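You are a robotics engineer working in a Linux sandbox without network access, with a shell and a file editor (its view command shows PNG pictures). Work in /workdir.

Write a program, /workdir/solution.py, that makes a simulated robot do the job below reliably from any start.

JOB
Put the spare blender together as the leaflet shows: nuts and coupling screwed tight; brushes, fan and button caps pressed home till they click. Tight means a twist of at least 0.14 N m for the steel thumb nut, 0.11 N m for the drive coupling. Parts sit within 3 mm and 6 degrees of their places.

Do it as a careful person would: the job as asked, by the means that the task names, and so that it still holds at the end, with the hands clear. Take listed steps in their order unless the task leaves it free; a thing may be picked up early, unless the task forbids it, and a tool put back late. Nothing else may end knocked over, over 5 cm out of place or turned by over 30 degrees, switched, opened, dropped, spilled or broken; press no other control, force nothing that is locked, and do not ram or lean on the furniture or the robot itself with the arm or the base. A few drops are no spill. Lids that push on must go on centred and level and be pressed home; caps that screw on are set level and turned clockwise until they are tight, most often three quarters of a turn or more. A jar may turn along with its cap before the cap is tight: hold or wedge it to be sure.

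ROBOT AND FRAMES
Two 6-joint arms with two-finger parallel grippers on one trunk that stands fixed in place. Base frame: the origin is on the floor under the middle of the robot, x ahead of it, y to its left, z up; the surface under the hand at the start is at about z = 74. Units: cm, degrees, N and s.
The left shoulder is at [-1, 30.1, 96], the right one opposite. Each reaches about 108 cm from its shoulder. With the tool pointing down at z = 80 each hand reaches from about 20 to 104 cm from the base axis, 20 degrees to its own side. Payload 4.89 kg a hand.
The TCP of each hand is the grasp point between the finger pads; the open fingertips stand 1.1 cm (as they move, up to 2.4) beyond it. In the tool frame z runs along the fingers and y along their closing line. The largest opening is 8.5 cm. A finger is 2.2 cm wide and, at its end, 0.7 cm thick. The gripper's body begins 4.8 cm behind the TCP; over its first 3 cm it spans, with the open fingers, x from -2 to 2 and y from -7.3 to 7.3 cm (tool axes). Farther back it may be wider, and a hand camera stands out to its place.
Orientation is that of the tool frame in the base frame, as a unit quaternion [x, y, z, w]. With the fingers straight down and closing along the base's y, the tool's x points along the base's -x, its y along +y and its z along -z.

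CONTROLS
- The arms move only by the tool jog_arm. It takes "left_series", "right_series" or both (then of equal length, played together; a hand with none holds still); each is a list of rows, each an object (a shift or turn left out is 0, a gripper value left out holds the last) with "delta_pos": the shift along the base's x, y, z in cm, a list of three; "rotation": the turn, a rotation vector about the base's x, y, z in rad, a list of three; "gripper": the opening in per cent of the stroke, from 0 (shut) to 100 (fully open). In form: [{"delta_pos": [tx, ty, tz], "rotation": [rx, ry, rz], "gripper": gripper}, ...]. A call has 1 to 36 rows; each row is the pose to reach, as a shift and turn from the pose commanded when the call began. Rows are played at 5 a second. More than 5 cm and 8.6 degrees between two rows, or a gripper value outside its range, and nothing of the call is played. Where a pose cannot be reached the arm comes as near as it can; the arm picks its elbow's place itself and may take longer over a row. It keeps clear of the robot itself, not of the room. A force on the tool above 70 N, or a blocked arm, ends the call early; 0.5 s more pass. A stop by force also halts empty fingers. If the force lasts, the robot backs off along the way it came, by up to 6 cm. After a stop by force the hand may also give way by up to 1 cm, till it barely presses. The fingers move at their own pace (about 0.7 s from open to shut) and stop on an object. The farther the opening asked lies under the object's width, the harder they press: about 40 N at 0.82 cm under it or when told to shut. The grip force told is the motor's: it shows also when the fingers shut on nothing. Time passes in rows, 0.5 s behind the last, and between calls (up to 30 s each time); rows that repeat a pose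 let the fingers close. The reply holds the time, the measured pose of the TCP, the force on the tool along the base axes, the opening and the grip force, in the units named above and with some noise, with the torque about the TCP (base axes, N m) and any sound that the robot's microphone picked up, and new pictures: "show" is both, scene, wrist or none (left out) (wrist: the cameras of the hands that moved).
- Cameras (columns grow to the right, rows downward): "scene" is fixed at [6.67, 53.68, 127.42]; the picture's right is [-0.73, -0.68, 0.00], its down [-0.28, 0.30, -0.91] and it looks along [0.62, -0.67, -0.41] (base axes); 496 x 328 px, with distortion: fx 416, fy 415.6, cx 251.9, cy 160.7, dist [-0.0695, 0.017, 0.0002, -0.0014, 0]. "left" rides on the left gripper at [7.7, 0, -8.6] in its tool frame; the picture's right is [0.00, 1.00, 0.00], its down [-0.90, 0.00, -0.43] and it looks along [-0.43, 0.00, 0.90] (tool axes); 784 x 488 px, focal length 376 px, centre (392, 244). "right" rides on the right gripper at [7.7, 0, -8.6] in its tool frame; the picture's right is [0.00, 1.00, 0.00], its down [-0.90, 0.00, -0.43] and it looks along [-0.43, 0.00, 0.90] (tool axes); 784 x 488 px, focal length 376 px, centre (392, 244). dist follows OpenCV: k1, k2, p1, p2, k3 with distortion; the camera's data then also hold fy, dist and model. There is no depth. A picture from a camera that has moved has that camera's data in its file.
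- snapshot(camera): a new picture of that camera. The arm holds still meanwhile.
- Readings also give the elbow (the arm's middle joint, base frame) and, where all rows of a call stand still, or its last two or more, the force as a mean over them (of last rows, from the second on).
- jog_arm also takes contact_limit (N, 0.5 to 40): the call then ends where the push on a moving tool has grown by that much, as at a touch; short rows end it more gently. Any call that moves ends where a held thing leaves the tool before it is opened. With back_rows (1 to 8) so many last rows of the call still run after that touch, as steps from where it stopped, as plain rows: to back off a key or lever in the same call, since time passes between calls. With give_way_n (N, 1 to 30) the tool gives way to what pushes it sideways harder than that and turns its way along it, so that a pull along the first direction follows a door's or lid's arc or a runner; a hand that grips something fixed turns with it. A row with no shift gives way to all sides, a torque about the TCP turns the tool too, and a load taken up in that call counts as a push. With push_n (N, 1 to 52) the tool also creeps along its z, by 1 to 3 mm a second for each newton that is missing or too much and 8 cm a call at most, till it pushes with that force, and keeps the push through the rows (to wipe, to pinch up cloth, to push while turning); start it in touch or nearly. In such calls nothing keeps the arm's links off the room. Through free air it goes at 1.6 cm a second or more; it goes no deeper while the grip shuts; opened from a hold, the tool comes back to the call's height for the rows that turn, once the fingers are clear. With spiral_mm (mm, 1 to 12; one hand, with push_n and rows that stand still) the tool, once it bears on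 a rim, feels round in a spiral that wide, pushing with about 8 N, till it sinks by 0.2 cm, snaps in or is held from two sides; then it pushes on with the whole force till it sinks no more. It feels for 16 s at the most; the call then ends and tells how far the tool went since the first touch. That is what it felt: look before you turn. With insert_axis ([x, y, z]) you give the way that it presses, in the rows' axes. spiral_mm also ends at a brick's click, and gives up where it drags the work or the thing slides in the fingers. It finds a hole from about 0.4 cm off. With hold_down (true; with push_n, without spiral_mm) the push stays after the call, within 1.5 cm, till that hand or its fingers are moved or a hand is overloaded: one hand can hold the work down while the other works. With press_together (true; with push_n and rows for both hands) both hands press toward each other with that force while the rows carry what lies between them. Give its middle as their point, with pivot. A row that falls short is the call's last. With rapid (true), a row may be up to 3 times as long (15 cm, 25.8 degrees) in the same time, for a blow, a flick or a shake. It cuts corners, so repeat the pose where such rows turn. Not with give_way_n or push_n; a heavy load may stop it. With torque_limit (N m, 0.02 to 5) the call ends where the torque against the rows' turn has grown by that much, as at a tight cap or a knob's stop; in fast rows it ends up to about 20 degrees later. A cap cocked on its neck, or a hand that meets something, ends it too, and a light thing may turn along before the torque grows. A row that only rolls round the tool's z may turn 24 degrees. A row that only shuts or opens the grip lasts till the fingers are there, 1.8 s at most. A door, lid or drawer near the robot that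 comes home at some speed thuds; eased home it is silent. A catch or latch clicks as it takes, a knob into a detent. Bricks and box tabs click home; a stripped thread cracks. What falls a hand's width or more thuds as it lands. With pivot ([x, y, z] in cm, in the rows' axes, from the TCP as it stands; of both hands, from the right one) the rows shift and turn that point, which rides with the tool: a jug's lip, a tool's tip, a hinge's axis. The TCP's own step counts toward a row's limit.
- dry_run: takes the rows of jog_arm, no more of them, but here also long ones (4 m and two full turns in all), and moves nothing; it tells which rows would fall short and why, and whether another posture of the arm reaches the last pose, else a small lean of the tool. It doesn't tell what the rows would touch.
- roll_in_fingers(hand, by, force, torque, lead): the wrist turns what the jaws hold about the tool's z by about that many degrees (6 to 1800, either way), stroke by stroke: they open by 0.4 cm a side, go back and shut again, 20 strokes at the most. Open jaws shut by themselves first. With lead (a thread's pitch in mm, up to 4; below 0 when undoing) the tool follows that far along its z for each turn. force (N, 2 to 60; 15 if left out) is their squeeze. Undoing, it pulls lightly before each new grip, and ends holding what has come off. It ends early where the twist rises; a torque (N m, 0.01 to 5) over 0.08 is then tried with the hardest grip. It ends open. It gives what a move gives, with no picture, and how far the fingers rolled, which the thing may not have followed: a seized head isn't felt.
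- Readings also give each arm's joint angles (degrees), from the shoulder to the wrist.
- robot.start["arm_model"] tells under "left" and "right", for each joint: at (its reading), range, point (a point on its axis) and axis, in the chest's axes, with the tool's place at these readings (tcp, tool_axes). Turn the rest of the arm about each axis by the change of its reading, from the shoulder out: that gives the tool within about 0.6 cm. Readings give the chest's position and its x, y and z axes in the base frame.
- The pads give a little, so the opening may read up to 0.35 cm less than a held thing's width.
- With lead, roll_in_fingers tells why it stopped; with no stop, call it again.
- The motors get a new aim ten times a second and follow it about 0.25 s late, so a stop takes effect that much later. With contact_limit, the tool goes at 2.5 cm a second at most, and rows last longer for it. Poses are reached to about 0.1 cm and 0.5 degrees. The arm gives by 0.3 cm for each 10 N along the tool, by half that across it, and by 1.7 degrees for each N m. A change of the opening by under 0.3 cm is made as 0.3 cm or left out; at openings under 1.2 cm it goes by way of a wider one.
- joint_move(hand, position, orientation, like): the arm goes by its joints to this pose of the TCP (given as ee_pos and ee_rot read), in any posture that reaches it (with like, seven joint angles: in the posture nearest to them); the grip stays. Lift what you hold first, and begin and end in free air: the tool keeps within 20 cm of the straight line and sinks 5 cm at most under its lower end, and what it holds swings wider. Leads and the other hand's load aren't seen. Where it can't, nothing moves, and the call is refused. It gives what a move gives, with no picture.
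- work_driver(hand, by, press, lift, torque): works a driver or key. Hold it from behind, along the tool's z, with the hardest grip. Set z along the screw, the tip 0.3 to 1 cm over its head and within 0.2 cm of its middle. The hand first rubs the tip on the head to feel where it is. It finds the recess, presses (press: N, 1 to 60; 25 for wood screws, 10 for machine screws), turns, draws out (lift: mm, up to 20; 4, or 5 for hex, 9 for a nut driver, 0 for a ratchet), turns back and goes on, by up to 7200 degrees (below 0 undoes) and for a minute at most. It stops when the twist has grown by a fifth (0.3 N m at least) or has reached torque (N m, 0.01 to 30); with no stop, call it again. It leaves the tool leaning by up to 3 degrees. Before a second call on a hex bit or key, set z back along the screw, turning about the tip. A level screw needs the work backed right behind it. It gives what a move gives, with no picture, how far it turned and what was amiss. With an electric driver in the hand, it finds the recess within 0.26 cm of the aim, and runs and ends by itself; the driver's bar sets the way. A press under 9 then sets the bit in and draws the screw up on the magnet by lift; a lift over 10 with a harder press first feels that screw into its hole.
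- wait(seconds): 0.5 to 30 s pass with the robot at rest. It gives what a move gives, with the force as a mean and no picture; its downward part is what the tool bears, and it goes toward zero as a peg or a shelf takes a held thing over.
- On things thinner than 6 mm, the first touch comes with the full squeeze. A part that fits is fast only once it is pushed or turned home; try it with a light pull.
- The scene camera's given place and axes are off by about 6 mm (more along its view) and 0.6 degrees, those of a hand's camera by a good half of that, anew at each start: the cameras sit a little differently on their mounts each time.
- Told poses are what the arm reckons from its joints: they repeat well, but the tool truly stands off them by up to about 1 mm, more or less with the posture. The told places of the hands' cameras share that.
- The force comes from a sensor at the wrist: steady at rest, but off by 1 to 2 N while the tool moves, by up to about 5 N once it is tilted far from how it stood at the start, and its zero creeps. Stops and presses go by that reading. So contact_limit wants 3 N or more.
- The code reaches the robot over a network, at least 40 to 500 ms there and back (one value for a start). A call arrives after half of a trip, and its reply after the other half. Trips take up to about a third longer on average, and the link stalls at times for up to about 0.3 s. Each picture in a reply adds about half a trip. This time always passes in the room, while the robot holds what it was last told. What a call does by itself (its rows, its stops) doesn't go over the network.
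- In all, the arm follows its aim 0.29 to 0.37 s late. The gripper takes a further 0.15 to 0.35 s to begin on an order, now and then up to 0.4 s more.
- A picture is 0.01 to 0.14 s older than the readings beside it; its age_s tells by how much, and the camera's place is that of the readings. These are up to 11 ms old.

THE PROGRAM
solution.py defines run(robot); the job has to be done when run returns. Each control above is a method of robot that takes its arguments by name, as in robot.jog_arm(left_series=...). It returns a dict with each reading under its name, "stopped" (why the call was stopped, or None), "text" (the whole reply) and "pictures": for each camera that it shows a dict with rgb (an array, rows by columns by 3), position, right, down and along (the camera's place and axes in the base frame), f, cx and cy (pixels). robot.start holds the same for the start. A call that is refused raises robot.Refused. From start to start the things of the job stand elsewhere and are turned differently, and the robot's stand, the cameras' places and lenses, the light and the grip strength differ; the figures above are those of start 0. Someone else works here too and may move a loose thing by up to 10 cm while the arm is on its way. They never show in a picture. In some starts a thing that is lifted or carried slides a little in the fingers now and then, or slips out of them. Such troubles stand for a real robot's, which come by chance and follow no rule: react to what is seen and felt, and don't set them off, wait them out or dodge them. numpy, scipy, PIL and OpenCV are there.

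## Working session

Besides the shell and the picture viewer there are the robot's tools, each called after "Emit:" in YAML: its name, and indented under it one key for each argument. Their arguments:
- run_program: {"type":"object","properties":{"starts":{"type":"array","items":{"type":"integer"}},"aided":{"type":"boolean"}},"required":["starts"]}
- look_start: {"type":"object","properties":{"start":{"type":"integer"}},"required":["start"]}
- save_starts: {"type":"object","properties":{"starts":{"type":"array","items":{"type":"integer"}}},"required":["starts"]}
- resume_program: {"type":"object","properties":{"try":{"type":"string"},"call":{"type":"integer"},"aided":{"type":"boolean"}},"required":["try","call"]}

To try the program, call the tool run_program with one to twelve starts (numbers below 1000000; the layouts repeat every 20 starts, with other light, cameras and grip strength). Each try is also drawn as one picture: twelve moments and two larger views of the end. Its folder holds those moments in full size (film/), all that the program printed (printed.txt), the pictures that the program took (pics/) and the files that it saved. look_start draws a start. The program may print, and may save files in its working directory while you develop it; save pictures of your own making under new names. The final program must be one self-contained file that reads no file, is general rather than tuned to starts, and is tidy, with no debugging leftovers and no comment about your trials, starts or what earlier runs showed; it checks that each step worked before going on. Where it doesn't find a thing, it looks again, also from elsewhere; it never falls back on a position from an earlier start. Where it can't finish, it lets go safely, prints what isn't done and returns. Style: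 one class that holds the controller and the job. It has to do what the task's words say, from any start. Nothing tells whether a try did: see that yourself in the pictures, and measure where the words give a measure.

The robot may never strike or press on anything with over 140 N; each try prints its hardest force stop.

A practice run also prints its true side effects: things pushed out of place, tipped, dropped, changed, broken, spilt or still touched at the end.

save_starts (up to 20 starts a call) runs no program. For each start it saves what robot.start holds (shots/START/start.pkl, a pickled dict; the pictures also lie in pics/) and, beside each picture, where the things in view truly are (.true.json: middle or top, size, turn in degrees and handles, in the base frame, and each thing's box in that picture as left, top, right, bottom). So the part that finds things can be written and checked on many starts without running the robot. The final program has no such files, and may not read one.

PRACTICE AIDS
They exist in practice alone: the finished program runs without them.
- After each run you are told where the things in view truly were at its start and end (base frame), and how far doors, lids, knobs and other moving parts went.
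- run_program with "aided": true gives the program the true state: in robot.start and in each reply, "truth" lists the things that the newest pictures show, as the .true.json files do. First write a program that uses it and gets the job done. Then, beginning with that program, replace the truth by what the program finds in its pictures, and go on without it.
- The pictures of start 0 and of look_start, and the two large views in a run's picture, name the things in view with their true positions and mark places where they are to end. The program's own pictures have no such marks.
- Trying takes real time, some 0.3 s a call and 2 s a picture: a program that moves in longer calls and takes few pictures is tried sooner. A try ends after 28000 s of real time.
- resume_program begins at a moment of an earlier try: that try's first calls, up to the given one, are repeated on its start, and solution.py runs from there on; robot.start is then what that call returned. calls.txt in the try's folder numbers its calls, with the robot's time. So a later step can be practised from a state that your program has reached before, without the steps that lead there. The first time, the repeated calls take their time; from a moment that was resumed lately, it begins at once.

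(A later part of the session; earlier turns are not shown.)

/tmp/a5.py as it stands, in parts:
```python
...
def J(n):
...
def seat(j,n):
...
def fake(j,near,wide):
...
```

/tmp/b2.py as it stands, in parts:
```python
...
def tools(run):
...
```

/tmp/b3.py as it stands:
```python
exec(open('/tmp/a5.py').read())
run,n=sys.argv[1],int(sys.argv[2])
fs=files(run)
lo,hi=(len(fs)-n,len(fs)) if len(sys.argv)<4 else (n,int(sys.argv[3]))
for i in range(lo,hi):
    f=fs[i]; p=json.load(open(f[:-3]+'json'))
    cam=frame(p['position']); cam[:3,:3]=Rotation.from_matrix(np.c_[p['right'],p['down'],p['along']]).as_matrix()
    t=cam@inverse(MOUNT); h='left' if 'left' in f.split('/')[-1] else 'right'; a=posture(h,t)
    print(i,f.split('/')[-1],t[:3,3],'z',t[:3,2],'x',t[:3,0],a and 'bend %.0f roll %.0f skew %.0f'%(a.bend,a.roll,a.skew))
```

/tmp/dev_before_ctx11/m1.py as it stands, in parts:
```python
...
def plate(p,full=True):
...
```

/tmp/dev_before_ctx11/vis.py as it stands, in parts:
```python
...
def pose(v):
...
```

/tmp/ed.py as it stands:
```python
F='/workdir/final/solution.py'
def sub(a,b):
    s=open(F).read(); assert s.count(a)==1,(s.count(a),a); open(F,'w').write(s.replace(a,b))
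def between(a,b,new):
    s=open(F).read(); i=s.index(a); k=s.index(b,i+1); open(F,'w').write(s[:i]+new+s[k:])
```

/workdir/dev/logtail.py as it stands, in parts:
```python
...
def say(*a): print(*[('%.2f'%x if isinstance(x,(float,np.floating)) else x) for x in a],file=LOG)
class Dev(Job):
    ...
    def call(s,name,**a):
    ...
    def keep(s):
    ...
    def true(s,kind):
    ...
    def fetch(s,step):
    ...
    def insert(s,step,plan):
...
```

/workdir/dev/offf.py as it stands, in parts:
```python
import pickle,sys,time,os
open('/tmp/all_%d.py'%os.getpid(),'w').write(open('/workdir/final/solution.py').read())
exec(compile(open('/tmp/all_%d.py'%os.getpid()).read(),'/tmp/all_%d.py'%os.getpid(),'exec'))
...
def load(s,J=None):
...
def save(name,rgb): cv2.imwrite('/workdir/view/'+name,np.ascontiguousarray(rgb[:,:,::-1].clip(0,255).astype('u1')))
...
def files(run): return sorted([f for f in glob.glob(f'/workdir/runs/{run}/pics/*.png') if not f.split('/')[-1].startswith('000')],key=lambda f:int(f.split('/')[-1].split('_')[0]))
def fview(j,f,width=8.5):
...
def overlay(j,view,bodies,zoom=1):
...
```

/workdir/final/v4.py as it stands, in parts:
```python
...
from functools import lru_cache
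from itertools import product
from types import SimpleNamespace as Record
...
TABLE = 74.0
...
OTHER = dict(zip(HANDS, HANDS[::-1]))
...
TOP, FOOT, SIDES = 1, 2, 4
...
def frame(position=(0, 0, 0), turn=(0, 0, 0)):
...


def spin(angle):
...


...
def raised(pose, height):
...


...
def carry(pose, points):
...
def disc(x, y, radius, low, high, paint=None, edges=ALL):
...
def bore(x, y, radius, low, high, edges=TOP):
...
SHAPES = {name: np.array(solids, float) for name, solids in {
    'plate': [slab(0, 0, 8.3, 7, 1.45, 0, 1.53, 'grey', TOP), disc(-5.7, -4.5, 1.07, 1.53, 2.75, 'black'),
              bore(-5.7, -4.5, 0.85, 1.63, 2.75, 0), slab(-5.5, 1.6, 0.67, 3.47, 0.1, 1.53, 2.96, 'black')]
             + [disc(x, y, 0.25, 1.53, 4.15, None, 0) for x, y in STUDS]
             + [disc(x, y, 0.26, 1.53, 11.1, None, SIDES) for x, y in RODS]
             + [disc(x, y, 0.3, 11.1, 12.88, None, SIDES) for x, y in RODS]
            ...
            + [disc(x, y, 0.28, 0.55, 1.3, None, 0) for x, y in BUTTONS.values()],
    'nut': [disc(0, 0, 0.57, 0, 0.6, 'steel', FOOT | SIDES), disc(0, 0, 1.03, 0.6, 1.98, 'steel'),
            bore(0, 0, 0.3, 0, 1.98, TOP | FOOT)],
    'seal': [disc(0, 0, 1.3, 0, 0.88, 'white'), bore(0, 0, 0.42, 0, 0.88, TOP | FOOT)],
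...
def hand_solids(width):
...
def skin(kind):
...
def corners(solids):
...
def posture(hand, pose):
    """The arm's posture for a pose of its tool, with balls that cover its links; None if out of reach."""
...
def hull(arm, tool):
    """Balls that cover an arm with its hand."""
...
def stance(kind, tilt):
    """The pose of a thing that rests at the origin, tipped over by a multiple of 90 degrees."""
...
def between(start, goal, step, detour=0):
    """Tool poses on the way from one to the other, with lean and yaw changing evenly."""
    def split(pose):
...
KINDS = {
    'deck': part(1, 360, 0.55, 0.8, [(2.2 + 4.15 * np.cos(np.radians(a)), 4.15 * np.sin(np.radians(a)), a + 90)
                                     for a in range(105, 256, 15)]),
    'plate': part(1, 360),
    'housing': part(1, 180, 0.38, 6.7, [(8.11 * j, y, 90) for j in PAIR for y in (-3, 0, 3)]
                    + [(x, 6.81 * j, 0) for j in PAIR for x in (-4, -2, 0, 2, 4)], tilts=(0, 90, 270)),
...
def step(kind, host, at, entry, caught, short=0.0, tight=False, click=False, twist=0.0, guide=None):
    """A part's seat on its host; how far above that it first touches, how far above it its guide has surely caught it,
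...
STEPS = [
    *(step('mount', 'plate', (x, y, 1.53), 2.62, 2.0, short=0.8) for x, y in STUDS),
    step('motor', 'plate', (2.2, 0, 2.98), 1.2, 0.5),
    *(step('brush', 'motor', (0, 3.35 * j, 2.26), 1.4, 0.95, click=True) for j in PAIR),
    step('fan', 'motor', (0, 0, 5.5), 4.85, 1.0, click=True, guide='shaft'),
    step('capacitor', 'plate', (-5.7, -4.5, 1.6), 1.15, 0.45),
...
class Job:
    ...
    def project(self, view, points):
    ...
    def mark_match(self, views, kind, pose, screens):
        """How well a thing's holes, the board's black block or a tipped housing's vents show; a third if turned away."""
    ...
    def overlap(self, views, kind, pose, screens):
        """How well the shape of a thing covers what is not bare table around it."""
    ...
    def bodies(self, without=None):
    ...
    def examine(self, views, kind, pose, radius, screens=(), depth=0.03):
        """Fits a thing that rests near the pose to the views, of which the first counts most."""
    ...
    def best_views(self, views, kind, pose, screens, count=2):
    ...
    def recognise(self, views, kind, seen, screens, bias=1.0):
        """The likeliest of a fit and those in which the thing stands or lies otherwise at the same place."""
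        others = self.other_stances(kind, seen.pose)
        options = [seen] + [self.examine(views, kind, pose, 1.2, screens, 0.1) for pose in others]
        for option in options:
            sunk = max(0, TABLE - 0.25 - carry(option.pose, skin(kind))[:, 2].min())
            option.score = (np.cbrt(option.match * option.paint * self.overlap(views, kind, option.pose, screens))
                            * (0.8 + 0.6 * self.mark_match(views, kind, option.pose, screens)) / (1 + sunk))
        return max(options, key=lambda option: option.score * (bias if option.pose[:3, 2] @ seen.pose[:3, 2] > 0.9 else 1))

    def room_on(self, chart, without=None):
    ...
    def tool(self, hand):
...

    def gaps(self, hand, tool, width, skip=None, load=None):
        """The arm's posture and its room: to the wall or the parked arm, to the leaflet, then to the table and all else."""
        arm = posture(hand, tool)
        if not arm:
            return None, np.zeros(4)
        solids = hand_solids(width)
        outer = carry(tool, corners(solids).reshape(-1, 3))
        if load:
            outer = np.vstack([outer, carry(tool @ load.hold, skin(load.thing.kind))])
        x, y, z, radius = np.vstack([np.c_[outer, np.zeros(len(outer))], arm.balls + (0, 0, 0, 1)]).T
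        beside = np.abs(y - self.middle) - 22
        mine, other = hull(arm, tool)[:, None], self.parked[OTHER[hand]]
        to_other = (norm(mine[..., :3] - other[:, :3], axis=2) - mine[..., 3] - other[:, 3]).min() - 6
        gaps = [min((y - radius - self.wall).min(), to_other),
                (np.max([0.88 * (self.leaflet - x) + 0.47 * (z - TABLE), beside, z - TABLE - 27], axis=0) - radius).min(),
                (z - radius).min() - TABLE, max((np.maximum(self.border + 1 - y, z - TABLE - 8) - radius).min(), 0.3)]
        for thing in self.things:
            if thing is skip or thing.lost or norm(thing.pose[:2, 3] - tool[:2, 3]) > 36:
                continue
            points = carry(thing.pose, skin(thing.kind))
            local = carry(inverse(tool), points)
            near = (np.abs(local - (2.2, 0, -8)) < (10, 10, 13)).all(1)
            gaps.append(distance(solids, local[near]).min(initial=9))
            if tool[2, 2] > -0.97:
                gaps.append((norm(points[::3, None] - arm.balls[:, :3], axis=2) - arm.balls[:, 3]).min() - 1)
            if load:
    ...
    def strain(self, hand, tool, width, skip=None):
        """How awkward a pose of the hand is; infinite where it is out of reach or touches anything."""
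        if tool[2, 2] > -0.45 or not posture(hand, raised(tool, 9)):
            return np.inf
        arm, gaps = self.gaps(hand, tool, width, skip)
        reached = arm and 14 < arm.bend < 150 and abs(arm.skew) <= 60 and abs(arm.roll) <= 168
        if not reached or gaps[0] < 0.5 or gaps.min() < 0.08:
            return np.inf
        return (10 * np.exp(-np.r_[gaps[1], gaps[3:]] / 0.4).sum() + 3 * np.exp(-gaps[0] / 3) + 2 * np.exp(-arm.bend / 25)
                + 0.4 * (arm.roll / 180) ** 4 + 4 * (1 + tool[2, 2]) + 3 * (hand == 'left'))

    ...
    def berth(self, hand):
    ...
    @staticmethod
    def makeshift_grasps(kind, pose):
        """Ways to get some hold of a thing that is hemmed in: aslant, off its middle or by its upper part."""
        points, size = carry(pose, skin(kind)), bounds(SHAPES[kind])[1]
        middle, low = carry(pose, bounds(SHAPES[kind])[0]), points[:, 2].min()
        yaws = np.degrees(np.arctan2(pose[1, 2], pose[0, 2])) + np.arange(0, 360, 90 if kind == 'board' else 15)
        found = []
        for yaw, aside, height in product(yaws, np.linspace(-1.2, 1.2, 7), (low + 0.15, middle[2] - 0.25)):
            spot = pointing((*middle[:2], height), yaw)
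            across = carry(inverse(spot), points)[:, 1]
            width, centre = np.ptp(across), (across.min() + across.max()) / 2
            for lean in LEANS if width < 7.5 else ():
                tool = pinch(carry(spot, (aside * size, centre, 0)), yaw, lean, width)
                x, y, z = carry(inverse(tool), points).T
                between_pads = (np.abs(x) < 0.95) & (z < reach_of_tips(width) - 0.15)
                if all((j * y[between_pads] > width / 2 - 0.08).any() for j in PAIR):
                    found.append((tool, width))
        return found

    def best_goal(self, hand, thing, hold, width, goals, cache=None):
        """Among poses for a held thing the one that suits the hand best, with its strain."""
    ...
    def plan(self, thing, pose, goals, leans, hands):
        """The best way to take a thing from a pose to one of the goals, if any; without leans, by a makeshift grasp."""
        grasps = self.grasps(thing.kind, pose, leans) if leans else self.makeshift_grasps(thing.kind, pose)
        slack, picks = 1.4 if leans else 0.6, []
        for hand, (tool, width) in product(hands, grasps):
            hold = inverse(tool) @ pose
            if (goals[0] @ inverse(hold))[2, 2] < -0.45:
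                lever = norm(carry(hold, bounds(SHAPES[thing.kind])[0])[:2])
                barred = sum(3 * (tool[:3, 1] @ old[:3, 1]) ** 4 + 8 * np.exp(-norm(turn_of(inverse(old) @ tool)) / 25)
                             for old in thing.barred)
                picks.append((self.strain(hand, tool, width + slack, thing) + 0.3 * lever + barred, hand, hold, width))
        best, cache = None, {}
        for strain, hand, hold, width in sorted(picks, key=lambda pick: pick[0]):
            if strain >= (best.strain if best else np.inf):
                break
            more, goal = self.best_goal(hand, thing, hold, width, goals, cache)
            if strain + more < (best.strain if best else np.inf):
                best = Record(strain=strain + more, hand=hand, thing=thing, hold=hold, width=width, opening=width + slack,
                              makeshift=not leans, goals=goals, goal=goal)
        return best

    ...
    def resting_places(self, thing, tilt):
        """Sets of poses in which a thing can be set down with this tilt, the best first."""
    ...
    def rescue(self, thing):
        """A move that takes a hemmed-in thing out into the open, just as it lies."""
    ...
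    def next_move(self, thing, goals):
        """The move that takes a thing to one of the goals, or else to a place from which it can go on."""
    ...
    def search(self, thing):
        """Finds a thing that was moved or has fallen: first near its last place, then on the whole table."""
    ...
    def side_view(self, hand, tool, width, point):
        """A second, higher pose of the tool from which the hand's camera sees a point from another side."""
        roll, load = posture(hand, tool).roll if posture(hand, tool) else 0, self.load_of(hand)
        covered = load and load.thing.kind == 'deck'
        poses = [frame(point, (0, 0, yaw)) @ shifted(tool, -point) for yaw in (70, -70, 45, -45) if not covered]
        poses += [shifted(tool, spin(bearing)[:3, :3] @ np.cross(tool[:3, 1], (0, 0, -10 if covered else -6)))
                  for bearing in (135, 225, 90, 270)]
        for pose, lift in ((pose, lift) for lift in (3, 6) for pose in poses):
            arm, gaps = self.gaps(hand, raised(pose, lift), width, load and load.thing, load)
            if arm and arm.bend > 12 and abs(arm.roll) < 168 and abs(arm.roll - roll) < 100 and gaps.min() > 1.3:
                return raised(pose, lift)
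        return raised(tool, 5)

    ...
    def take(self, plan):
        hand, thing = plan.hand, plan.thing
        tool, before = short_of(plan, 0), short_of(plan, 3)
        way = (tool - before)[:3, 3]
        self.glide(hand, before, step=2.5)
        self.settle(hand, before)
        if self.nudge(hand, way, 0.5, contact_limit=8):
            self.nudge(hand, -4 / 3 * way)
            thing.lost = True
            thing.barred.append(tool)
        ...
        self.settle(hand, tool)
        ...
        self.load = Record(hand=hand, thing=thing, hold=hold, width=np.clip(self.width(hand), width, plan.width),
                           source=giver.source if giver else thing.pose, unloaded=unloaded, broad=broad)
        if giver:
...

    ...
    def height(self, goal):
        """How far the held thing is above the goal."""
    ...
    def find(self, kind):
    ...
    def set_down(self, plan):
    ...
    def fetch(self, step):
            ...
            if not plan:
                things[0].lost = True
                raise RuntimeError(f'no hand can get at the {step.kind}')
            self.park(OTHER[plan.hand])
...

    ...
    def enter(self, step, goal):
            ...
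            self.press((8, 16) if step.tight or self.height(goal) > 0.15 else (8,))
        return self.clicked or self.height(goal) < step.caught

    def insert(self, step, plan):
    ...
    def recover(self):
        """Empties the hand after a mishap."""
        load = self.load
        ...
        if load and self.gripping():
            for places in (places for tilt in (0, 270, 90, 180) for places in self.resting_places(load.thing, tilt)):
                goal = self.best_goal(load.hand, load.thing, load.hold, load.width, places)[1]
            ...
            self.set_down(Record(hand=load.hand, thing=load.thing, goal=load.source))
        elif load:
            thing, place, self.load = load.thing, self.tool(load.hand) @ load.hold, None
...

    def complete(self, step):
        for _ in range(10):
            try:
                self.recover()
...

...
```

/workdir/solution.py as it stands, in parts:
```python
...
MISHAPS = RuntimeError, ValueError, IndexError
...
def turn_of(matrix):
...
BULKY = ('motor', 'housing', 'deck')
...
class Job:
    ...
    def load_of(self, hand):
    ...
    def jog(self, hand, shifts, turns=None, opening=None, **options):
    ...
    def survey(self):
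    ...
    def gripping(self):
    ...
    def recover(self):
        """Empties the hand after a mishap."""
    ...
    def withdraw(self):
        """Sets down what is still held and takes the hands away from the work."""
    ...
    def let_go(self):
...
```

```bash
cd /workdir && for r in runs/03[347]_*; do [ -f $r/log.txt ] && awk '/^#### step/{k=$4} /^enter/ && (k=="nut"||k=="coupling"){s=$0; sub(/.*off/,"",s); printf "%s%s  ",substr(k,1,1),s} END{print ""}' $r/log.txt; done | sed 's/  */ /g' | head -20
cat > /tmp/e2.py <<'E'
exec(open('/tmp/ed.py').read())
sub("""    'nut': [disc(0, 0, 0.57, 0, 0.6, 'steel', FOOT | SIDES), disc(0, 0, 1.03, 0.6, 1.98, 'steel'),
            bore(0, 0, 0.3, 0, 1.98, TOP | FOOT)],""","""    'nut': [disc(0, 0, 0.74, 0, 0.6, 'steel'), disc(0, 0, 1.03, 0.6, 1.98, 'steel'),
            bore(0, 0, 0.3, 0, 1.98), bore(0, 0, 0.34, 0, 0.4, FOOT)],""")
E
python /tmp/e2.py
cat > /tmp/b7.py <<'E'
exec(open('/tmp/b2.py').read().split("if __name__")[0])
def judge(j,vs,pose,scr,tag):
    seen=j.examine(vs,'nut',pose,1.0,scr,0.15); out=[]
    for P in (frame((*seen.pose[:2,3],74)),frame((*seen.pose[:2,3],74))@stance('nut',180)):
        o=j.examine(vs,'nut',P,1.2,scr,0.1); sunk=max(0,TABLE-0.25-carry(o.pose,skin('nut'))[:,2].min()); mk=j.mark_match(vs,'nut',o.pose,scr)
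        out.append('%.2f (m%.2f k%.2f z%.2f)'%(np.cbrt(o.match*o.paint*j.overlap(vs,'nut',o.pose,scr))*(0.8+0.6*mk)/(1+sunk),o.match,mk,carry(o.pose,skin('nut'))[:,2].min()))
    r=j.recognise(vs,'nut',seen,scr,1.1); print(tag,'up',out[0],'inv',out[1],'->',r.pose[:3,2],'%.2f'%r.score)
fs=files('043_start101'); j=J('01'); seat(j,12); scr=j.bodies()
judge(j,[fview(j,fs[i],3.5) for i in (156,155)],frame((80.1,-18.8,74)),scr,'INV a')
judge(j,[fview(j,fs[i],3.5) for i in (153,152)],frame((75.5,-25.5,74)),scr,'INV b')
vs=j.best_views([fview(j,fs[i]) for i in range(148,152)],'nut',frame((75.5,-25.5,74)),scr,3)
judge(j,vs,frame((75.5,-25.5,74)),scr,'INV far')
for run in '042_start91 042_start92 042_start94 042_start96 042_start89 038_start83 038_start88 038_start84 043_start102'.split():
    j=J(run[-2:]); T=tools(run); nuts=[t for t in j.things if t.kind=='nut']; P=[t.pose for t in nuts]; seat(j,12)
    for t,p in zip(nuts,P):
        g=[i for i,(f,tl) in enumerate(T) if norm(tl[:2,3]-p[:2,3])<1.2 and tl[2,3]<78]
        if g: judge(j,[fview(j,T[i][0],3.5) for i in (g[-1]-1,g[-1]-2)],p,j.bodies(t),run[-3:])
E
OMP_NUM_THREADS=1 python /tmp/b7.py
```

```text
n [-0.04 -0.03 0.56] n [0. 0.01 0.57] c [-0.21 -0.1 0.62] 
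n [ 0. -0.04 0.57] n [-0.03 -0.01 0.57] c [ 0.03 -0.17 0.58] 
INV a up 0.67 (m0.64 k0.41 z73.69) inv 0.86 (m0.71 k0.78 z74.01) -> [-0.  0. -1.] 0.85
INV b up 0.73 (m0.54 k0.52 z73.92) inv 0.70 (m0.57 k0.42 z74.00) -> [-0. -0.  1.] 0.68
INV far up 0.93 (m0.66 k0.76 z73.81) inv 0.90 (m0.70 k0.70 z73.95) -> [ 0. -0.  1.] 0.92
t91 up 0.85 (m0.66 k0.82 z74.01) inv 0.36 (m0.27 k-0.01 z74.07) -> [ 0. -0.  1.] 0.85
t91 up 0.84 (m0.60 k0.80 z73.96) inv 0.36 (m0.29 k-0.06 z73.94) -> [-0.  0.  1.] 0.84
t92 up 0.57 (m0.62 k0.80 z74.00) inv 0.19 (m0.13 k0.08 z73.96) -> [0. 0. 1.] 0.57
t92 up 0.83 (m0.63 k0.79 z73.92) inv 0.36 (m0.30 k-0.05 z73.99) -> [-0. -0.  1.] 0.83
t94 up 0.81 (m0.66 k0.57 z73.97) inv 0.59 (m0.41 k0.28 z74.09) -> [-0.  0.  1.] 0.81
t94 up 0.67 (m0.69 k0.83 z74.05) inv 0.28 (m0.23 k0.14 z74.18) -> [-0.  0.  1.] 0.67
t96 up 0.80 (m0.57 k0.81 z73.99) inv 0.38 (m0.30 k0.01 z73.99) -> [-0. -0.  1.] 0.80
t96 up 0.73 (m0.61 k0.84 z74.03) inv 0.31 (m0.25 k-0.07 z74.05) -> [ 0. -0.  1.] 0.73
t89 up 0.75 (m0.62 k0.83 z73.92) inv 0.30 (m0.25 k-0.07 z74.10) -> [-0. -0.  1.] 0.75
t89 up 0.86 (m0.69 k0.83 z73.89) inv 0.44 (m0.38 k0.02 z74.39) -> [ 0. -0.  1.] 0.86
t83 up 0.86 (m0.69 k0.83 z73.95) inv 0.40 (m0.30 k0.08 z74.13) -> [-0. -0.  1.] 0.86
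t83 up 0.83 (m0.63 k0.64 z73.88) inv 0.60 (m0.36 k0.41 z74.16) -> [ 0. -0.  1.] 0.81
t88 up 0.82 (m0.78 k0.80 z73.98) inv 0.35 (m0.33 k-0.08 z74.01) -> [-0.  0.  1.] 0.82
t88 up 0.69 (m0.63 k0.78 z73.93) inv 0.42 (m0.30 k0.30 z74.44) -> [-0.  0.  1.] 0.69
t84 up 0.88 (m0.76 k0.81 z74.01) inv 0.39 (m0.32 k0.04 z74.04) -> [-0.  0.  1.] 0.88
t84 up 0.81 (m0.63 k0.81 z74.01) inv 0.35 (m0.27 k-0.01 z74.02) -> [-0.  0.  1.] 0.81
102 up 0.82 (m0.78 k0.81 z74.01) inv 0.32 (m0.32 k-0.11 z74.07) -> [-0.  0.  1.] 0.82
102 up 0.83 (m0.68 k0.82 z73.98) inv 0.37 (m0.31 k0.01 z74.07) -> [-0. -0.  1.] 0.83
```

```bash
cd /workdir && cat > /tmp/b8.py <<'E'
exec(open('/tmp/a5.py').read())
fs=files('043_start101'); j=J('01'); seat(j,12); scr=j.bodies()
vs=[fview(j,fs[i],3.5) for i in (153,152)]
allv=vs+[fview(j,fs[154],2.08),fview(j,fs[148]),fview(j,fs[151])]
P=frame((75.5,-25.5,74)); seen=j.examine(vs,'nut',P,1.0,scr,0.15); P=frame((*seen.pose[:2,3],74))
up=j.examine(vs,'nut',P,1.2,scr,0.1); inv=j.examine(vs,'nut',P@stance('nut',180),1.2,scr,0.1); print(up.pose[:3,3],inv.pose[:3,3])
rows=[]
for s in (None,up,inv):
    row=[]
    for v in allv:
        im=np.pad(overlay(j,v,[(SHAPES['nut'],s.pose)] if s else [],3),((150,150),(150,150),(0,0))); u=(j.project(v,P[:3,3]+(0,0,1))*3).astype(int)+150
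        row.append(im[u[1]-125:u[1]+125,u[0]-125:u[0]+125]*1.5)
    rows.append(np.hstack(row))
save('c.png',np.vstack(rows))
E
python /tmp/b8.py
```

```text
[ 75.63 -25.62  73.92] [ 75.69 -25.64  75.98]
```

View /workdir/view/c.png

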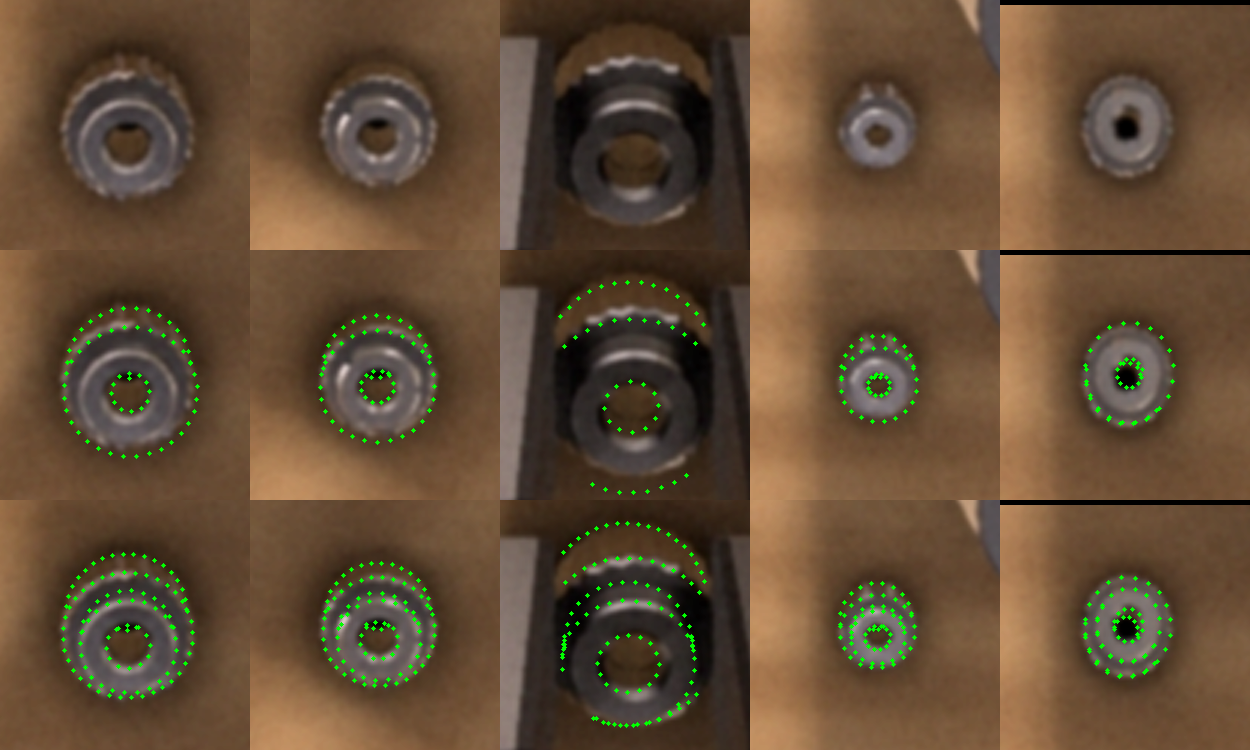

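```bash
cd /workdir && python /tmp/b3.py 043_start102 55 125 | awk '{print}' | grep -v " 9[67]\.[0-9 ]*\] z" | cut -c1-125
```

```text
55 232_right.png [50.05 -0.3  76.62] z [ 0.25  0.66 -0.71] x [0.25 0.66 0.71] bend 128 roll 137 skew 34
56 236_right.png [56.62 -2.36 82.37] z [ 0.69 -0.15 -0.71] x [-0.69  0.14 -0.71] bend 113 roll 40 skew -33
57 247_right.png [58.75 -3.29 86.83] z [ 0.01 -0.   -1.  ] x [ 0.28 -0.96  0.01] bend 94 roll -82 skew -0
58 249_right.png [58.3  -3.16 83.78] z [-0. -0. -1.] x [-0.81 -0.59  0.  ] bend 95 roll -12 skew -0
59 254_right.png [58.28 -3.18 79.  ] z [-0. -0. -1.] x [-0.81 -0.59  0.  ] bend 97 roll -12 skew -0
60 257_right.png [ 61.08 -20.75  88.14] z [ 0. -0. -1.] x [-0.31 -0.95  0.  ] bend 104 roll -64 skew -0
61 276_right.png [ 60.95 -20.76  89.42] z [-0. -0. -1.] x [-0.31 -0.95  0.  ] bend 104 roll -64 skew -0
62 278_right.png [ 61.45 -20.5   92.48] z [ 0.  0. -1.] x [ 0.79 -0.62  0.  ] bend 101 roll -134 skew 0
63 280_right.png [48.32 16.14 84.75] z [ 0.37 -0.33 -0.87] x [-0.65  0.58 -0.5 ] bend 78 roll 95 skew -30
64 282_right.png [51.6  16.91 81.81] z [-0.19 -0.46 -0.87] x [ 0.32  0.81 -0.5 ] bend 38 roll 160 skew -11
65 291_right.png [48.34 15.97 84.72] z [ 0.4  -0.3  -0.86] x [-0.69  0.53 -0.5 ] bend 80 roll 90 skew -30
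70 303_left.png [48.38 22.82 84.67] z [ 0.57 -0.42 -0.71] x [ 0.57 -0.42  0.71] bend 154 roll 144 skew 30
71 306_left.png [52.15 24.07 81.55] z [-0.2  -0.68 -0.7 ] x [-0.2  -0.68  0.71] bend 120 roll 51 skew 38
76 328_left.png [48.36 22.83 87.63] z [ 0.57 -0.42 -0.71] x [-0.57  0.42 -0.71] bend 154 roll -36 skew 30
77 330_left.png [52.21 24.1  81.78] z [-0.19 -0.66 -0.73] x [ 0.21  0.7  -0.68] bend 120 roll -128 skew 37
78 335_left.png [48.74 22.49 84.71] z [ 0.4  -0.29 -0.87] x [-0.7   0.51 -0.5 ] bend 146 roll -34 skew 18
79 337_left.png [51.86 23.59 81.66] z [-0.14 -0.48 -0.86] x [ 0.24  0.83 -0.5 ] bend 123 roll -117 skew 27
84 360_left.png [48.4  22.79 84.65] z [ 0.57 -0.42 -0.71] x [ 0.57 -0.42  0.71] bend 154 roll 144 skew 30
85 362_left.png [52.23 24.08 81.55] z [-0.19 -0.68 -0.71] x [-0.2  -0.68  0.71] bend 120 roll 51 skew 38
90 384_left.png [48.38 22.75 87.6 ] z [ 0.58 -0.41 -0.71] x [-0.58  0.41 -0.71] bend 154 roll -34 skew 29
91 386_left.png [52.16 24.15 81.58] z [-0.19 -0.68 -0.71] x [ 0.19  0.68 -0.71] bend 121 roll -129 skew 38
96 402_left.png [48.34 22.8  84.54] z [ 0.57 -0.42 -0.7 ] x [ 0.57 -0.42  0.71] bend 154 roll 145 skew 30
97 405_left.png [52.19 24.06 81.6 ] z [-0.2  -0.68 -0.7 ] x [-0.2  -0.67  0.71] bend 120 roll 51 skew 38
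102 421_left.png [48.91 22.41 84.71] z [ 0.4  -0.29 -0.87] x [-0.71  0.5  -0.5 ] bend 146 roll -33 skew 18
103 423_left.png [52.  23.5 81.8] z [-0.14 -0.48 -0.87] x [ 0.24  0.83 -0.5 ] bend 123 roll -117 skew 27
104 434_left.png [51.88 23.57 76.69] z [-0.15 -0.48 -0.87] x [ 0.25  0.83 -0.5 ] bend 124 roll -117 skew 27
105 437_left.png [56.59  1.23 81.72] z [ 0.85  0.19 -0.5 ] x [0.49 0.11 0.87] bend 111 roll -145 skew -45
106 453_right.png [58.46  1.59 86.87] z [ 0. -0. -1.] x [-0.31 -0.95  0.  ] bend 88 roll -43 skew -0
107 456_right.png [58.12  1.94 83.76] z [ 0.  0. -1.] x [-1.   -0.04 -0.  ] bend 89 roll 27 skew 0
108 458_right.png [58.53  1.32 86.92] z [ 0. -0. -1.] x [-0.15 -0.99  0.  ] bend 88 roll -53 skew -0
109 460_right.png [58.11  1.62 83.9 ] z [-0.  0. -1.] x [-0.98 -0.21  0.  ] bend 90 roll 16 skew 0
110 464_right.png [58.16  1.55 78.86] z [-0.  0. -1.] x [-0.98 -0.21  0.  ] bend 91 roll 17 skew 0
111 467_right.png [ 60.99 -13.19  88.04] z [-0.    0.01 -1.  ] x [-0.3   0.95  0.01] bend 99 roll 88 skew 0
112 484_right.png [ 61.01 -13.18  88.51] z [ 0.01  0.01 -1.  ] x [-0.31  0.95  0.01] bend 99 roll 87 skew 0
113 486_right.png [ 60.8  -13.52  91.53] z [ 0.    0.01 -1.  ] x [-1.    0.04  0.  ] bend 98 roll 17 skew 0
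114 488_right.png [ 75.86 -23.77  84.12] z [-0.   -0.01 -1.  ] x [-0.14 -0.99  0.01] bend 81 roll -78 skew -0
115 490_right.png [ 75.87 -23.79  81.1 ] z [-0. -0. -1.] x [-0.98 -0.21  0.  ] bend 82 roll -8 skew -0
116 498_right.png [ 75.93 -23.75  76.15] z [-0. -0. -1.] x [-0.98 -0.21  0.  ] bend 83 roll -8 skew 0
117 501_right.png [ 61.15 -16.92  99.45] z [ 0.   -0.01 -1.  ] x [ 0.9  -0.44  0.01] bend 93 roll -142 skew -0
119 520_right.png [ 61.1  -16.98  91.04] z [-0.   -0.01 -1.  ] x [-0.11 -0.99  0.01] bend 100 roll -72 skew -0
120 522_right.png [ 61.19 -16.96  94.05] z [ 0.01 -0.01 -1.  ] x [ 0.9  -0.44  0.01] bend 98 roll -142 skew -0
121 524_right.png [67.13 -6.07 86.08] z [-0.  0. -1.] x [-0.98 -0.17  0.  ] bend 83 roll 9 skew 0
122 526_right.png [67.06 -6.1  83.14] z [-0. -0. -1.] x [-0.5   0.87  0.  ] bend 84 roll 80 skew -0
123 543_right.png [67.09 -6.21 78.09] z [ 0.  0. -1.] x [-0.5   0.87  0.  ] bend 86 roll 79 skew 0
124 546_right.png [ 53.25 -21.56  83.9 ] z [-0. -0. -1.] x [-0.98 -0.2   0.  ] bend 119 roll -3 skew -0
```

```bash
cd /workdir && cat > /tmp/b9.py <<'E'
exec(open('/tmp/a5.py').read())
fs=files('043_start102'); j=J('02'); print(j.wall,j.border,j.middle,j.front)
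ims=[cv2.resize(cv2.imread(fs[i])[:,:,::-1],None,fx=.55,fy=.55,interpolation=cv2.INTER_AREA) for i in (67,71,77,79,103,104)]
save('c.png',np.vstack([np.hstack(ims[:3]),np.hstack(ims[3:])]))
E
python /tmp/b9.py; awk '$1>=272 && $1<=400' runs/043_start102/calls.txt | awk '{printf "%s:%.0f:%s ",$1,$2,substr($4,1,1)} END{print ""}'
```

```text
-57.5 25.757800622404694 -16.621099688797653 21.5
272:448:j 273:449:j 274:450:j 275:451:j 276:456:j 277:461:j 278:461:s 279:463:j 280:463:s 281:465:j 282:465:s 283:468:j 284:468:s 285:477:j 286:481:j 287:481:s 288:486:j 289:486:s 290:488:j 291:495:j 292:499:j 293:499:s 294:504:j 295:504:s 296:506:j 297:507:j 298:508:j 299:510:j 300:511:j 301:512:j 302:513:j 303:514:j 304:516:j 305:521:j 306:526:j 307:526:s 308:528:j 309:528:s 310:530:j 311:530:s 312:533:j 313:533:s 314:542:j 315:549:j 316:549:s 317:554:j 318:554:s 319:557:j 320:558:j 321:559:j 322:560:j 323:561:j 324:562:j 325:563:j 326:564:j 327:566:j 328:570:j 329:575:j 330:575:s 331:577:j 332:578:s 333:580:j 334:580:s 335:582:j 336:582:s 337:592:j 338:596:j 339:596:s 340:601:j 341:601:s 342:603:j 343:605:j 344:606:j 345:612:j 346:616:j 347:616:s 348:619:j 349:619:s 350:621:j 351:621:s 352:623:j 353:623:s 354:633:j 355:639:j 356:640:s 357:645:j 358:645:s 359:647:j 360:648:j 361:650:j 362:654:j 363:659:j 364:659:s 365:662:j 366:662:s 367:664:j 368:664:s 369:666:j 370:666:s 371:676:j 372:680:j 373:680:s 374:685:j 375:685:s 376:687:j 377:688:j 378:690:j 379:691:j 380:692:j 381:693:j 382:694:j 383:696:j 384:697:j 385:698:j 386:699:s 387:700:j 388:706:j 389:706:s 390:707:j 391:708:j 392:709:j 393:710:j 394:712:j 395:713:j 396:714:j 397:716:j 398:717:j 399:735:j 400:737:j 
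```

View /workdir/view/c.png

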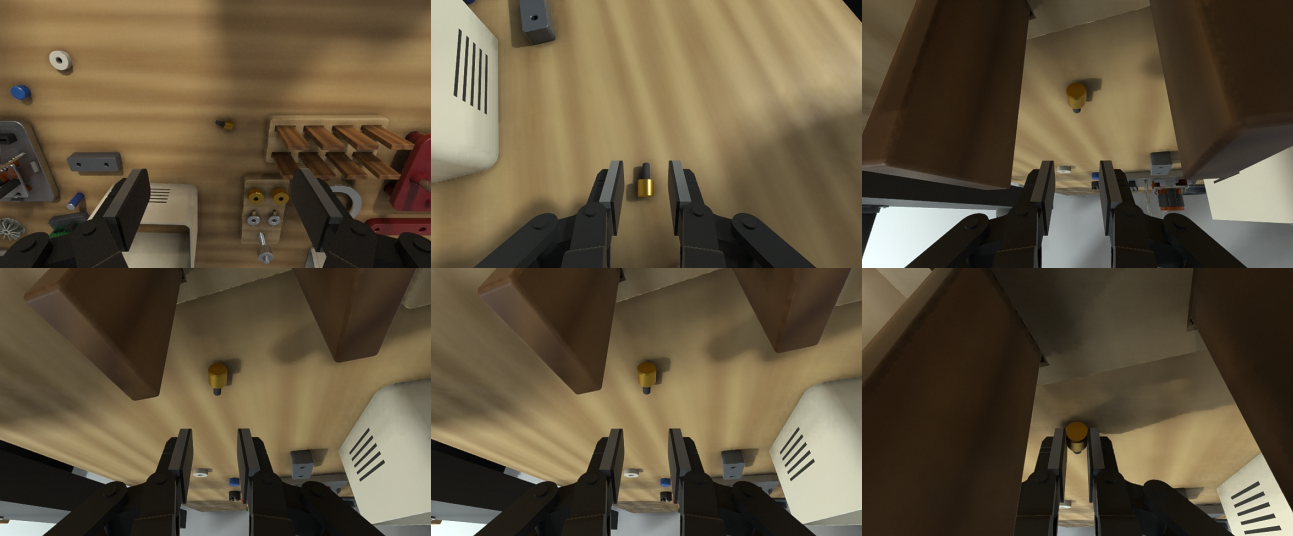

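```bash
cd /workdir && cat > /tmp/b10.py <<'E'
exec(open('/tmp/b2.py').read().split("if __name__")[0])
j=J('99'); T=tools('043_start99'); t=T[146][1]; print('wall',j.wall,j.berth('right')[:3,3])
for dz in (-11,-8,-5,-2,0):
    p=raised(t,dz); a=posture('left',p); mine,other=hull(a,p)[:,None],j.parked['right']
    d=norm(mine[...,:3]-other[:,:3],axis=2)-mine[...,3]-other[:,3]; print(p[2,3].round(1),d.min().round(1),np.unravel_index(d.argmin(),d.shape))
j=J('02'); T=tools('043_start102')
for i in (71,77,79):
    p=raised(T[i][1],-5); o=carry(p,corners(hand_solids(2.8)).reshape(-1,3)); x,y,z=o.T
    print(i,np.maximum(j.border+1-y,z-82).min().round(2),np.maximum(j.border+3.5-y,z-83).min().round(2), 'lowest beyond 29:',z[y>29.2].min().round(1), 'max y',y.max().round(1))
E
python /tmp/b10.py
```

```text
wall -58.0 [ 42. -33. 108.]
76.4 8.9 (np.int64(3), np.int64(9))
79.4 6.5 (np.int64(7), np.int64(9))
82.4 4.3 (np.int64(7), np.int64(9))
85.4 2.5 (np.int64(7), np.int64(9))
87.4 1.5 (np.int64(8), np.int64(9))
71 -3.65 -4.64 lowest beyond 29: 78.4 max y 41.5
77 -6.21 -7.21 lowest beyond 29: 75.8 max y 41.2
79 -3.42 -4.42 lowest beyond 29: 78.6 max y 38.2
```

```bash
cd /workdir && cat > /tmp/e3.py <<'E'
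exec(open('/tmp/ed.py').read())
sub("from itertools import product","from itertools import islice, product")
# inverted nut
sub('''        return max(options, key=lambda option: option.score * (bias if option.pose[:3, 2] @ seen.pose[:3, 2] > 0.9 else 1))
''','''            # An upturned nut shows all the edges of an upright one, and those of its collar besides.
            option.score *= 1.2 if kind == 'nut' and option.pose[2, 2] < -0.9 else 1
        return max(options, key=lambda option: option.score * (bias if option.pose[:3, 2] @ seen.pose[:3, 2] > 0.9 else 1))
''')
sub('''        return self.clicked or self.height(goal) < step.caught
''','''        missed_thread = step.kind == 'nut' and self.height(goal) < 0.2
        return self.clicked or self.height(goal) < step.caught and not missed_thread
''')
# room
between('''    def gaps(self, hand, tool, width''','''        for thing in self.things:
            if thing is skip''','''    def elbow_room(self, hand, tool):
        """The room between the arm and the other, parked one; none where the pose is out of reach."""
        arm = posture(hand, tool)
        if not arm:
            return 0.0
        mine, other = hull(arm, tool)[:, None], self.parked[OTHER[hand]]
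        return (norm(mine[..., :3] - other[:, :3], axis=2) - mine[..., 3] - other[:, 3]).min() - 6

    def gaps(self, hand, tool, width, skip=None, load=None):
        """The arm's posture and its room: to the wall or the parked arm, to the leaflet, then to the table and all else.

        The hand may stray a little over the border to the next workplace, but not among the things there."""
        arm = posture(hand, tool)
        if not arm:
            return None, np.zeros(4)
        solids = hand_solids(width)
        outer = carry(tool, corners(solids).reshape(-1, 3))
        if load:
            outer = np.vstack([outer, carry(tool @ load.hold, skin(load.thing.kind))])
        x, y, z, radius = np.vstack([np.c_[outer, np.zeros(len(outer))], arm.balls + (0, 0, 0, 1)]).T
        beside = np.abs(y - self.middle) - 22
        near, among = ((np.maximum(self.border + out - y, z - TABLE - up) - radius).min() for out, up in ((1, 8), (3.5, 9)))
        gaps = [min((y - radius - self.wall).min(), self.elbow_room(hand, tool)),
                (np.max([0.88 * (self.leaflet - x) + 0.47 * (z - TABLE), beside, z - TABLE - 27], axis=0) - radius).min(),
                (z - radius).min() - TABLE, min(max(near, 0.3), among)]
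''')
sub('''        if tool[2, 2] > -0.45 or not posture(hand, raised(tool, 9)):
''','''        if tool[2, 2] > -0.45 or self.elbow_room(hand, raised(tool, 9)) < 0.5:
''')
sub("if arm and arm.bend > 12 and abs(arm.roll) < 168","if arm and 12 < arm.bend < 148 and abs(arm.roll) < 168")
# barred grasps
sub('''                picks.append((self.strain(hand, tool, width + slack, thing) + 0.3 * lever + barred, hand, hold, width))
''','''                if barred < 13:
                    picks.append((self.strain(hand, tool, width + slack, thing) + 0.3 * lever + barred, hand, hold, width))
''')
sub('''                things[0].lost = True
''','''                things[0].lost, things[0].barred = True, []
''')
# other resting place after a failed one
between('''            for places in (places for tilt in (0, 270, 90, 180)''','''        elif load:''','''            goals = (self.best_goal(load.hand, load.thing, load.hold, load.width, places)[1]
                     for tilt in (0, 270, 90, 180) for places in self.resting_places(load.thing, tilt))
            goal = next(islice((goal for goal in goals if goal is not None), load.tries, None), load.source)
            load.tries += 1
            self.set_down(Record(hand=load.hand, thing=load.thing, goal=goal))
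''')
sub('''unloaded=unloaded, broad=broad)''','''unloaded=unloaded, broad=broad, tries=0)''')
sub('''        """Empties the hand after a mishap."""''','''        """Empties the hand after a mishap; at another place each time that this has failed."""''')
sub('''        for _ in range(10):
            try:''','''        for _ in range(16):
            try:''')
E
python /tmp/e3.py; awk 'length>124{print FILENAME": "FNR": "length}' final/solution.py; diff final/v4.py final/solution.py | grep -c '^[<>]'; grep -n "near" final/solution.py | head -20
```

```text
55
104:    nearest = each[..., ~holes].min(-1)
105:    return np.maximum(nearest, -each[..., holes].min(-1)) if holes.any() else nearest
241:        for (near, low), (far, high) in zip(link, link[1:]):
242:            solids.append(slab(0, j * (max(near, far) - 0.6), 1.6, 1.4, 0, high - 0.8, low))
307:    """Per pixel the doubled angle of the gradient, as a vector that nears length 1 on a clear edge."""
552:    def nearest_edges(view, pixels, normal, span):
581:                offset, weight = self.nearest_edges(view, pixels, normal, span)
692:        """Fits a thing that rests near the pose to the views, of which the first counts most."""
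757:            near = norm(cells[..., :2] - pose[:2, 3], axis=2) < 2 * bounds(solids)[2]
758:            free[near] &= distance(solids[solids[:, 8] == 0], carry(inverse(pose), cells[near])) > 0.1
836:        """Finds the holder: under the board if that stands, else near its last place."""
950:        near, among = ((np.maximum(self.border + out - y, z - TABLE - up) - radius).min() for out, up in ((1, 8), (3.5, 9)))
953:                (z - radius).min() - TABLE, min(max(near, 0.3), among)]
959:            near = (np.abs(local - (2.2, 0, -8)) < (10, 10, 13)).all(1)
960:            gaps.append(distance(solids, local[near]).min(initial=9))
966:                near = norm(local - middle, axis=1) < size + 2
967:                gaps.append(distance(shape[shape[:, 8] == 0], local[near]).min(initial=9))
1004:        """Takes the hand to the goal; nearer to the robot and farther from the wall where the straight way won't do."""
1326:        """Finds a thing that was moved or has fallen: first near its last place, then on the whole table."""
```

```bash
cd /workdir && cat > /tmp/e4.py <<'E'
exec(open('/tmp/ed.py').read())
sub("        near, among = ((np","        over, among = ((np")
sub("min(max(near, 0.3), among)","min(max(over, 0.3), among)")
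E
python /tmp/e4.py; cat > /tmp/b11.py <<'E'
exec(open('/tmp/a5.py').read())
def show(j,kind,thing,k):
    st=STEPS[k]; s=raised(j.find(st.host).pose@st.seat,st.short); goals=[s@spin(y) for y in range(0,360,KINDS[kind].period or 12)]
    for n in range(4):
        t0=time.time(); p=j.next_move(thing,goals) or j.rescue(thing)
        if not p: print('   none'); return
        tool=thing.pose@inverse(p.hold)
        print('  ',p.hand,'makeshift'*p.makeshift,'strain %.1f'%p.strain,'tool z',tool[:3,2],'goal',p.goal[:3,3],p.goal[:3,2],'%.0fs'%(time.time()-t0))
        if p.goals is goals: return
        thing.pose=p.goal
j=J('99'); seat(j,13); nut=[t for t in j.things if t.kind=='nut' and not t.seat][0]
fs=files('043_start99'); vs=[fview(j,fs[i]) for i in range(141,145)]; fake(j,vs,vs); nut.lost=True; nut.pose=frame((51,-26,80)); j.search(nut); print(nut.pose[:3,3],nut.pose[:3,2]); show(j,'nut',nut,13)
j=J('02'); seat(j,6); b=[t for t in j.things if t.kind=='brush' and not t.seat][0]
fs=files('043_start102'); vs=[fview(j,fs[i]) for i in range(66,70)]; fake(j,vs,vs); b.lost=True; b.pose=frame((51,16,74)); j.search(b); print(b.pose[:3,3],b.pose[:3,2]); show(j,'brush',b,6)
E
python /tmp/b11.py
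```

```text
None False 5s [('0.63 m0.52 p0.64', array([ 49.97, -26.61,  74.96]), array([-0.84, -0.54,  0.  ])), ('0.63 m0.52 p0.64', array([ 49.97, -26.61,  74.95]), array([-0.84, -0.54,  0.  ])), ('0.69 m0.57 p0.67', array([ 49.96, -26.59,  75.01]), array([-0.85, -0.53, -0.  ]))]
deck False 7s [('0.37 m0.19 p0.35', array([ 57.35, -21.64,  86.44]), array([-0., -0., -1.])), ('0.31 m0.18 p0.53', array([ 56.22, -12.52,  86.2 ]), array([-1.  ,  0.07, -0.  ])), ('0.40 m0.21 p0.33', array([ 57.33, -18.63,  86.41]), array([-0., -0., -1.]))]
[ 50.81 -26.07  75.01] [-0.85 -0.53 -0.  ]
   right  strain 46.7 tool z [ 0.26 -0.43 -0.87] goal [ 48.   -24.99  75.03] [0. 1. 0.] 2s
   right  strain 10.8 tool z [-0.   -0.71 -0.71] goal [ 48. -24.  74.] [0. 0. 1.] 1s
   right  strain 2.9 tool z [ 0.  0. -1.] goal [ 61.32 -11.52  85.43] [0. 0. 1.] 0s
None False 4s [('0.70 m0.58 p0.71', array([51.68, 22.17, 74.75]), array([ 0.28,  0.96, -0.  ])), ('0.67 m0.55 p0.67', array([51.66, 22.17, 74.74]), array([ 0.28,  0.96, -0.  ])), ('0.70 m0.58 p0.71', array([51.68, 22.17, 74.76]), array([ 0.28,  0.96, -0.  ]))]
[51.26 20.74 74.75] [ 0.28  0.96 -0.  ]
   right  strain 45.9 tool z [ 0.07  0.25 -0.97] goal [49.95  5.45 74.68] [0.71 0.71 0.  ] 1s
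   right  strain 19.8 tool z [-0.5  -0.5  -0.71] goal [58.6  -2.85 75.22] [-0.  0.  1.] 1s
   right  strain 7.9 tool z [ 0. -0. -1.] goal [ 61.17 -13.66  79.24] [0. 0. 1.] 4s
```

```bash
cd /workdir && cat > /tmp/b12.py <<'E'
import sys,pickle,time
import numpy as np
from types import SimpleNamespace as Record
def mod(path):
    g={'__name__':'m'}; exec(compile(open(path).read(),path,'exec'),g); return Record(**g)
A,B=mod('/workdir/final/v4.py'),mod('/workdir/final/solution.py')
for n in sys.argv[1:]:
    res=[]
    for M in (A,B):
        j=M.Job(Record(start={})); j.__dict__.update(pickle.load(open(f'/tmp/j{n}.pkl','rb'))); out=[]
        for st in M.STEPS:
            s=M.raised(j.find(st.host).pose@st.seat,st.short); goals=[s@M.spin(y) for y in range(0,360,M.KINDS[st.kind].period or 12)]
            th=[t for t in j.things if t.kind==st.kind and not t.seat]
            t=max(th,key=lambda t:t.pose[1,3])
            if t.pose[1,3]>j.border-16 and not t.lost:
                p=j.next_move(t,goals); out.append((st.kind,p and p.hand,p and round(p.strain,1)))
            t.pose=j.find(st.host).pose@st.seat; t.seat=True
        res.append(out)
    print(n,len(res[0]),[(a,b[1:]) for a,b in zip(*res) if a!=b],flush=True)
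E
(OMP_NUM_THREADS=1 timeout 560 python /tmp/b12.py 01 02 80 82 83 84 86 87 88 & OMP_NUM_THREADS=1 timeout 560 python /tmp/b12.py 89 91 92 93 94 95 96 99; wait)
```

```text
01 2 []
89 3 []
91 4 []
02 3 [(('brush', 'right', np.float64(26.9)), ('right', np.float64(45.2)))]
80 2 []
92 5 [(('seal', 'right', np.float64(1.9)), ('right', np.float64(2.0)))]
93 3 []
82 3 [(('brush', 'left', np.float64(29.9)), ('right', np.float64(45.2)))]
83 3 []
94 5 []
84 4 []
86 3 []
87 3 []
95 4 []
88 2 []
96 2 []
99 4 []
```

```bash
cd /workdir && cp final/solution.py final/v5.py && cat > dev/x30.py <<'E'


class Fuzz(Dev):
    """practice only: lets each part go once on its way, to exercise the recovery"""
    armed=False; skip=0
    def follow(s,hand,path,opening=None,**o):
        load=s.load_of(hand)
        if load and s.armed and len(path)>=7 and s.gripping():
            if s.skip: s.skip-=1
            else:
                s.armed=False; n=min(len(path),34); k=1+int((n-3)*s.rng.random()**1.5); start=s.tool(hand); rows=[]
                for i,p in enumerate(path[:k+3]):
                    rows.append({'delta_pos':(p[:3,3]-start[:3,3]).tolist(),'rotation':np.radians(turn_of(p[:3,:3]@start[:3,:3].T)).tolist()})
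                rows[k]['gripper']=float(min(100,(load.width+0.6)/0.085))
                s.call('jog_arm',**{hand+'_series':rows}); s.call('wait',seconds=0.5)
                s.jog(hand,np.zeros((3,3)),opening=max(load.width-KINDS[load.thing.kind].squeeze,0))
                say('DROP',load.thing.kind,'from',(path[k]@load.hold)[:3,3],'#%d'%s.n)
                raise RuntimeError('let go')
        return super().follow(hand,path,opening,**o)
    def screw(s,step):
        s.jog('right',np.zeros((4,3)),push_n=8); say('unscrewed at',(s.tool('right')@s.load.hold)[:3,3]); return True
    def complete(s,step):
        s.k=[x is step for x in STEPS].index(True); s.keep(); say('#### step',s.k,step.kind)
        s.armed=s.rng.random()<(0.4 if step.kind in BULKY else 0.6 if step.kind=='mount' else 1); s.skip=int(step.kind=='brush' and s.rng.random()<0.5)
        for n in range(7):
            try:
                s.recover(); s.insert(step,s.fetch(step)); say('RESULT',s.k,step.kind,'ok',n); return True
            except MISHAPS as t: say('MISHAP',step.kind,t,'#%d'%s.n)
        say('RESULT',s.k,step.kind,'FAIL'); s.true(step.kind)
        try: s.recover()
        except MISHAPS: s.let_go()
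        t=max((t for t in s.things if t.kind==step.kind and not t.seat),key=lambda t:t.fallen)
        t.pose,t.lost,t.seat,t.fallen=s.find(step.host).pose@step.seat,False,True,False
        return False
def run(robot):
    j=Fuzz(robot); j.survey(); j.rng=np.random.default_rng(int(abs(j.plate.pose[:2,3].sum())*1e5)); bad=[]
    for st in STEPS:
        if not j.complete(st):
            bad.append(st.kind)
            if st.kind in BULKY: break
    j.withdraw(); print('practice ended; failed:',bad)
    raise SystemError('practice build, not a solution')
E
cat final/solution.py dev/logtail.py dev/x30.py > solution.py && python -c "import ast;ast.parse(open('solution.py').read())"
```

```text
(no output)
```

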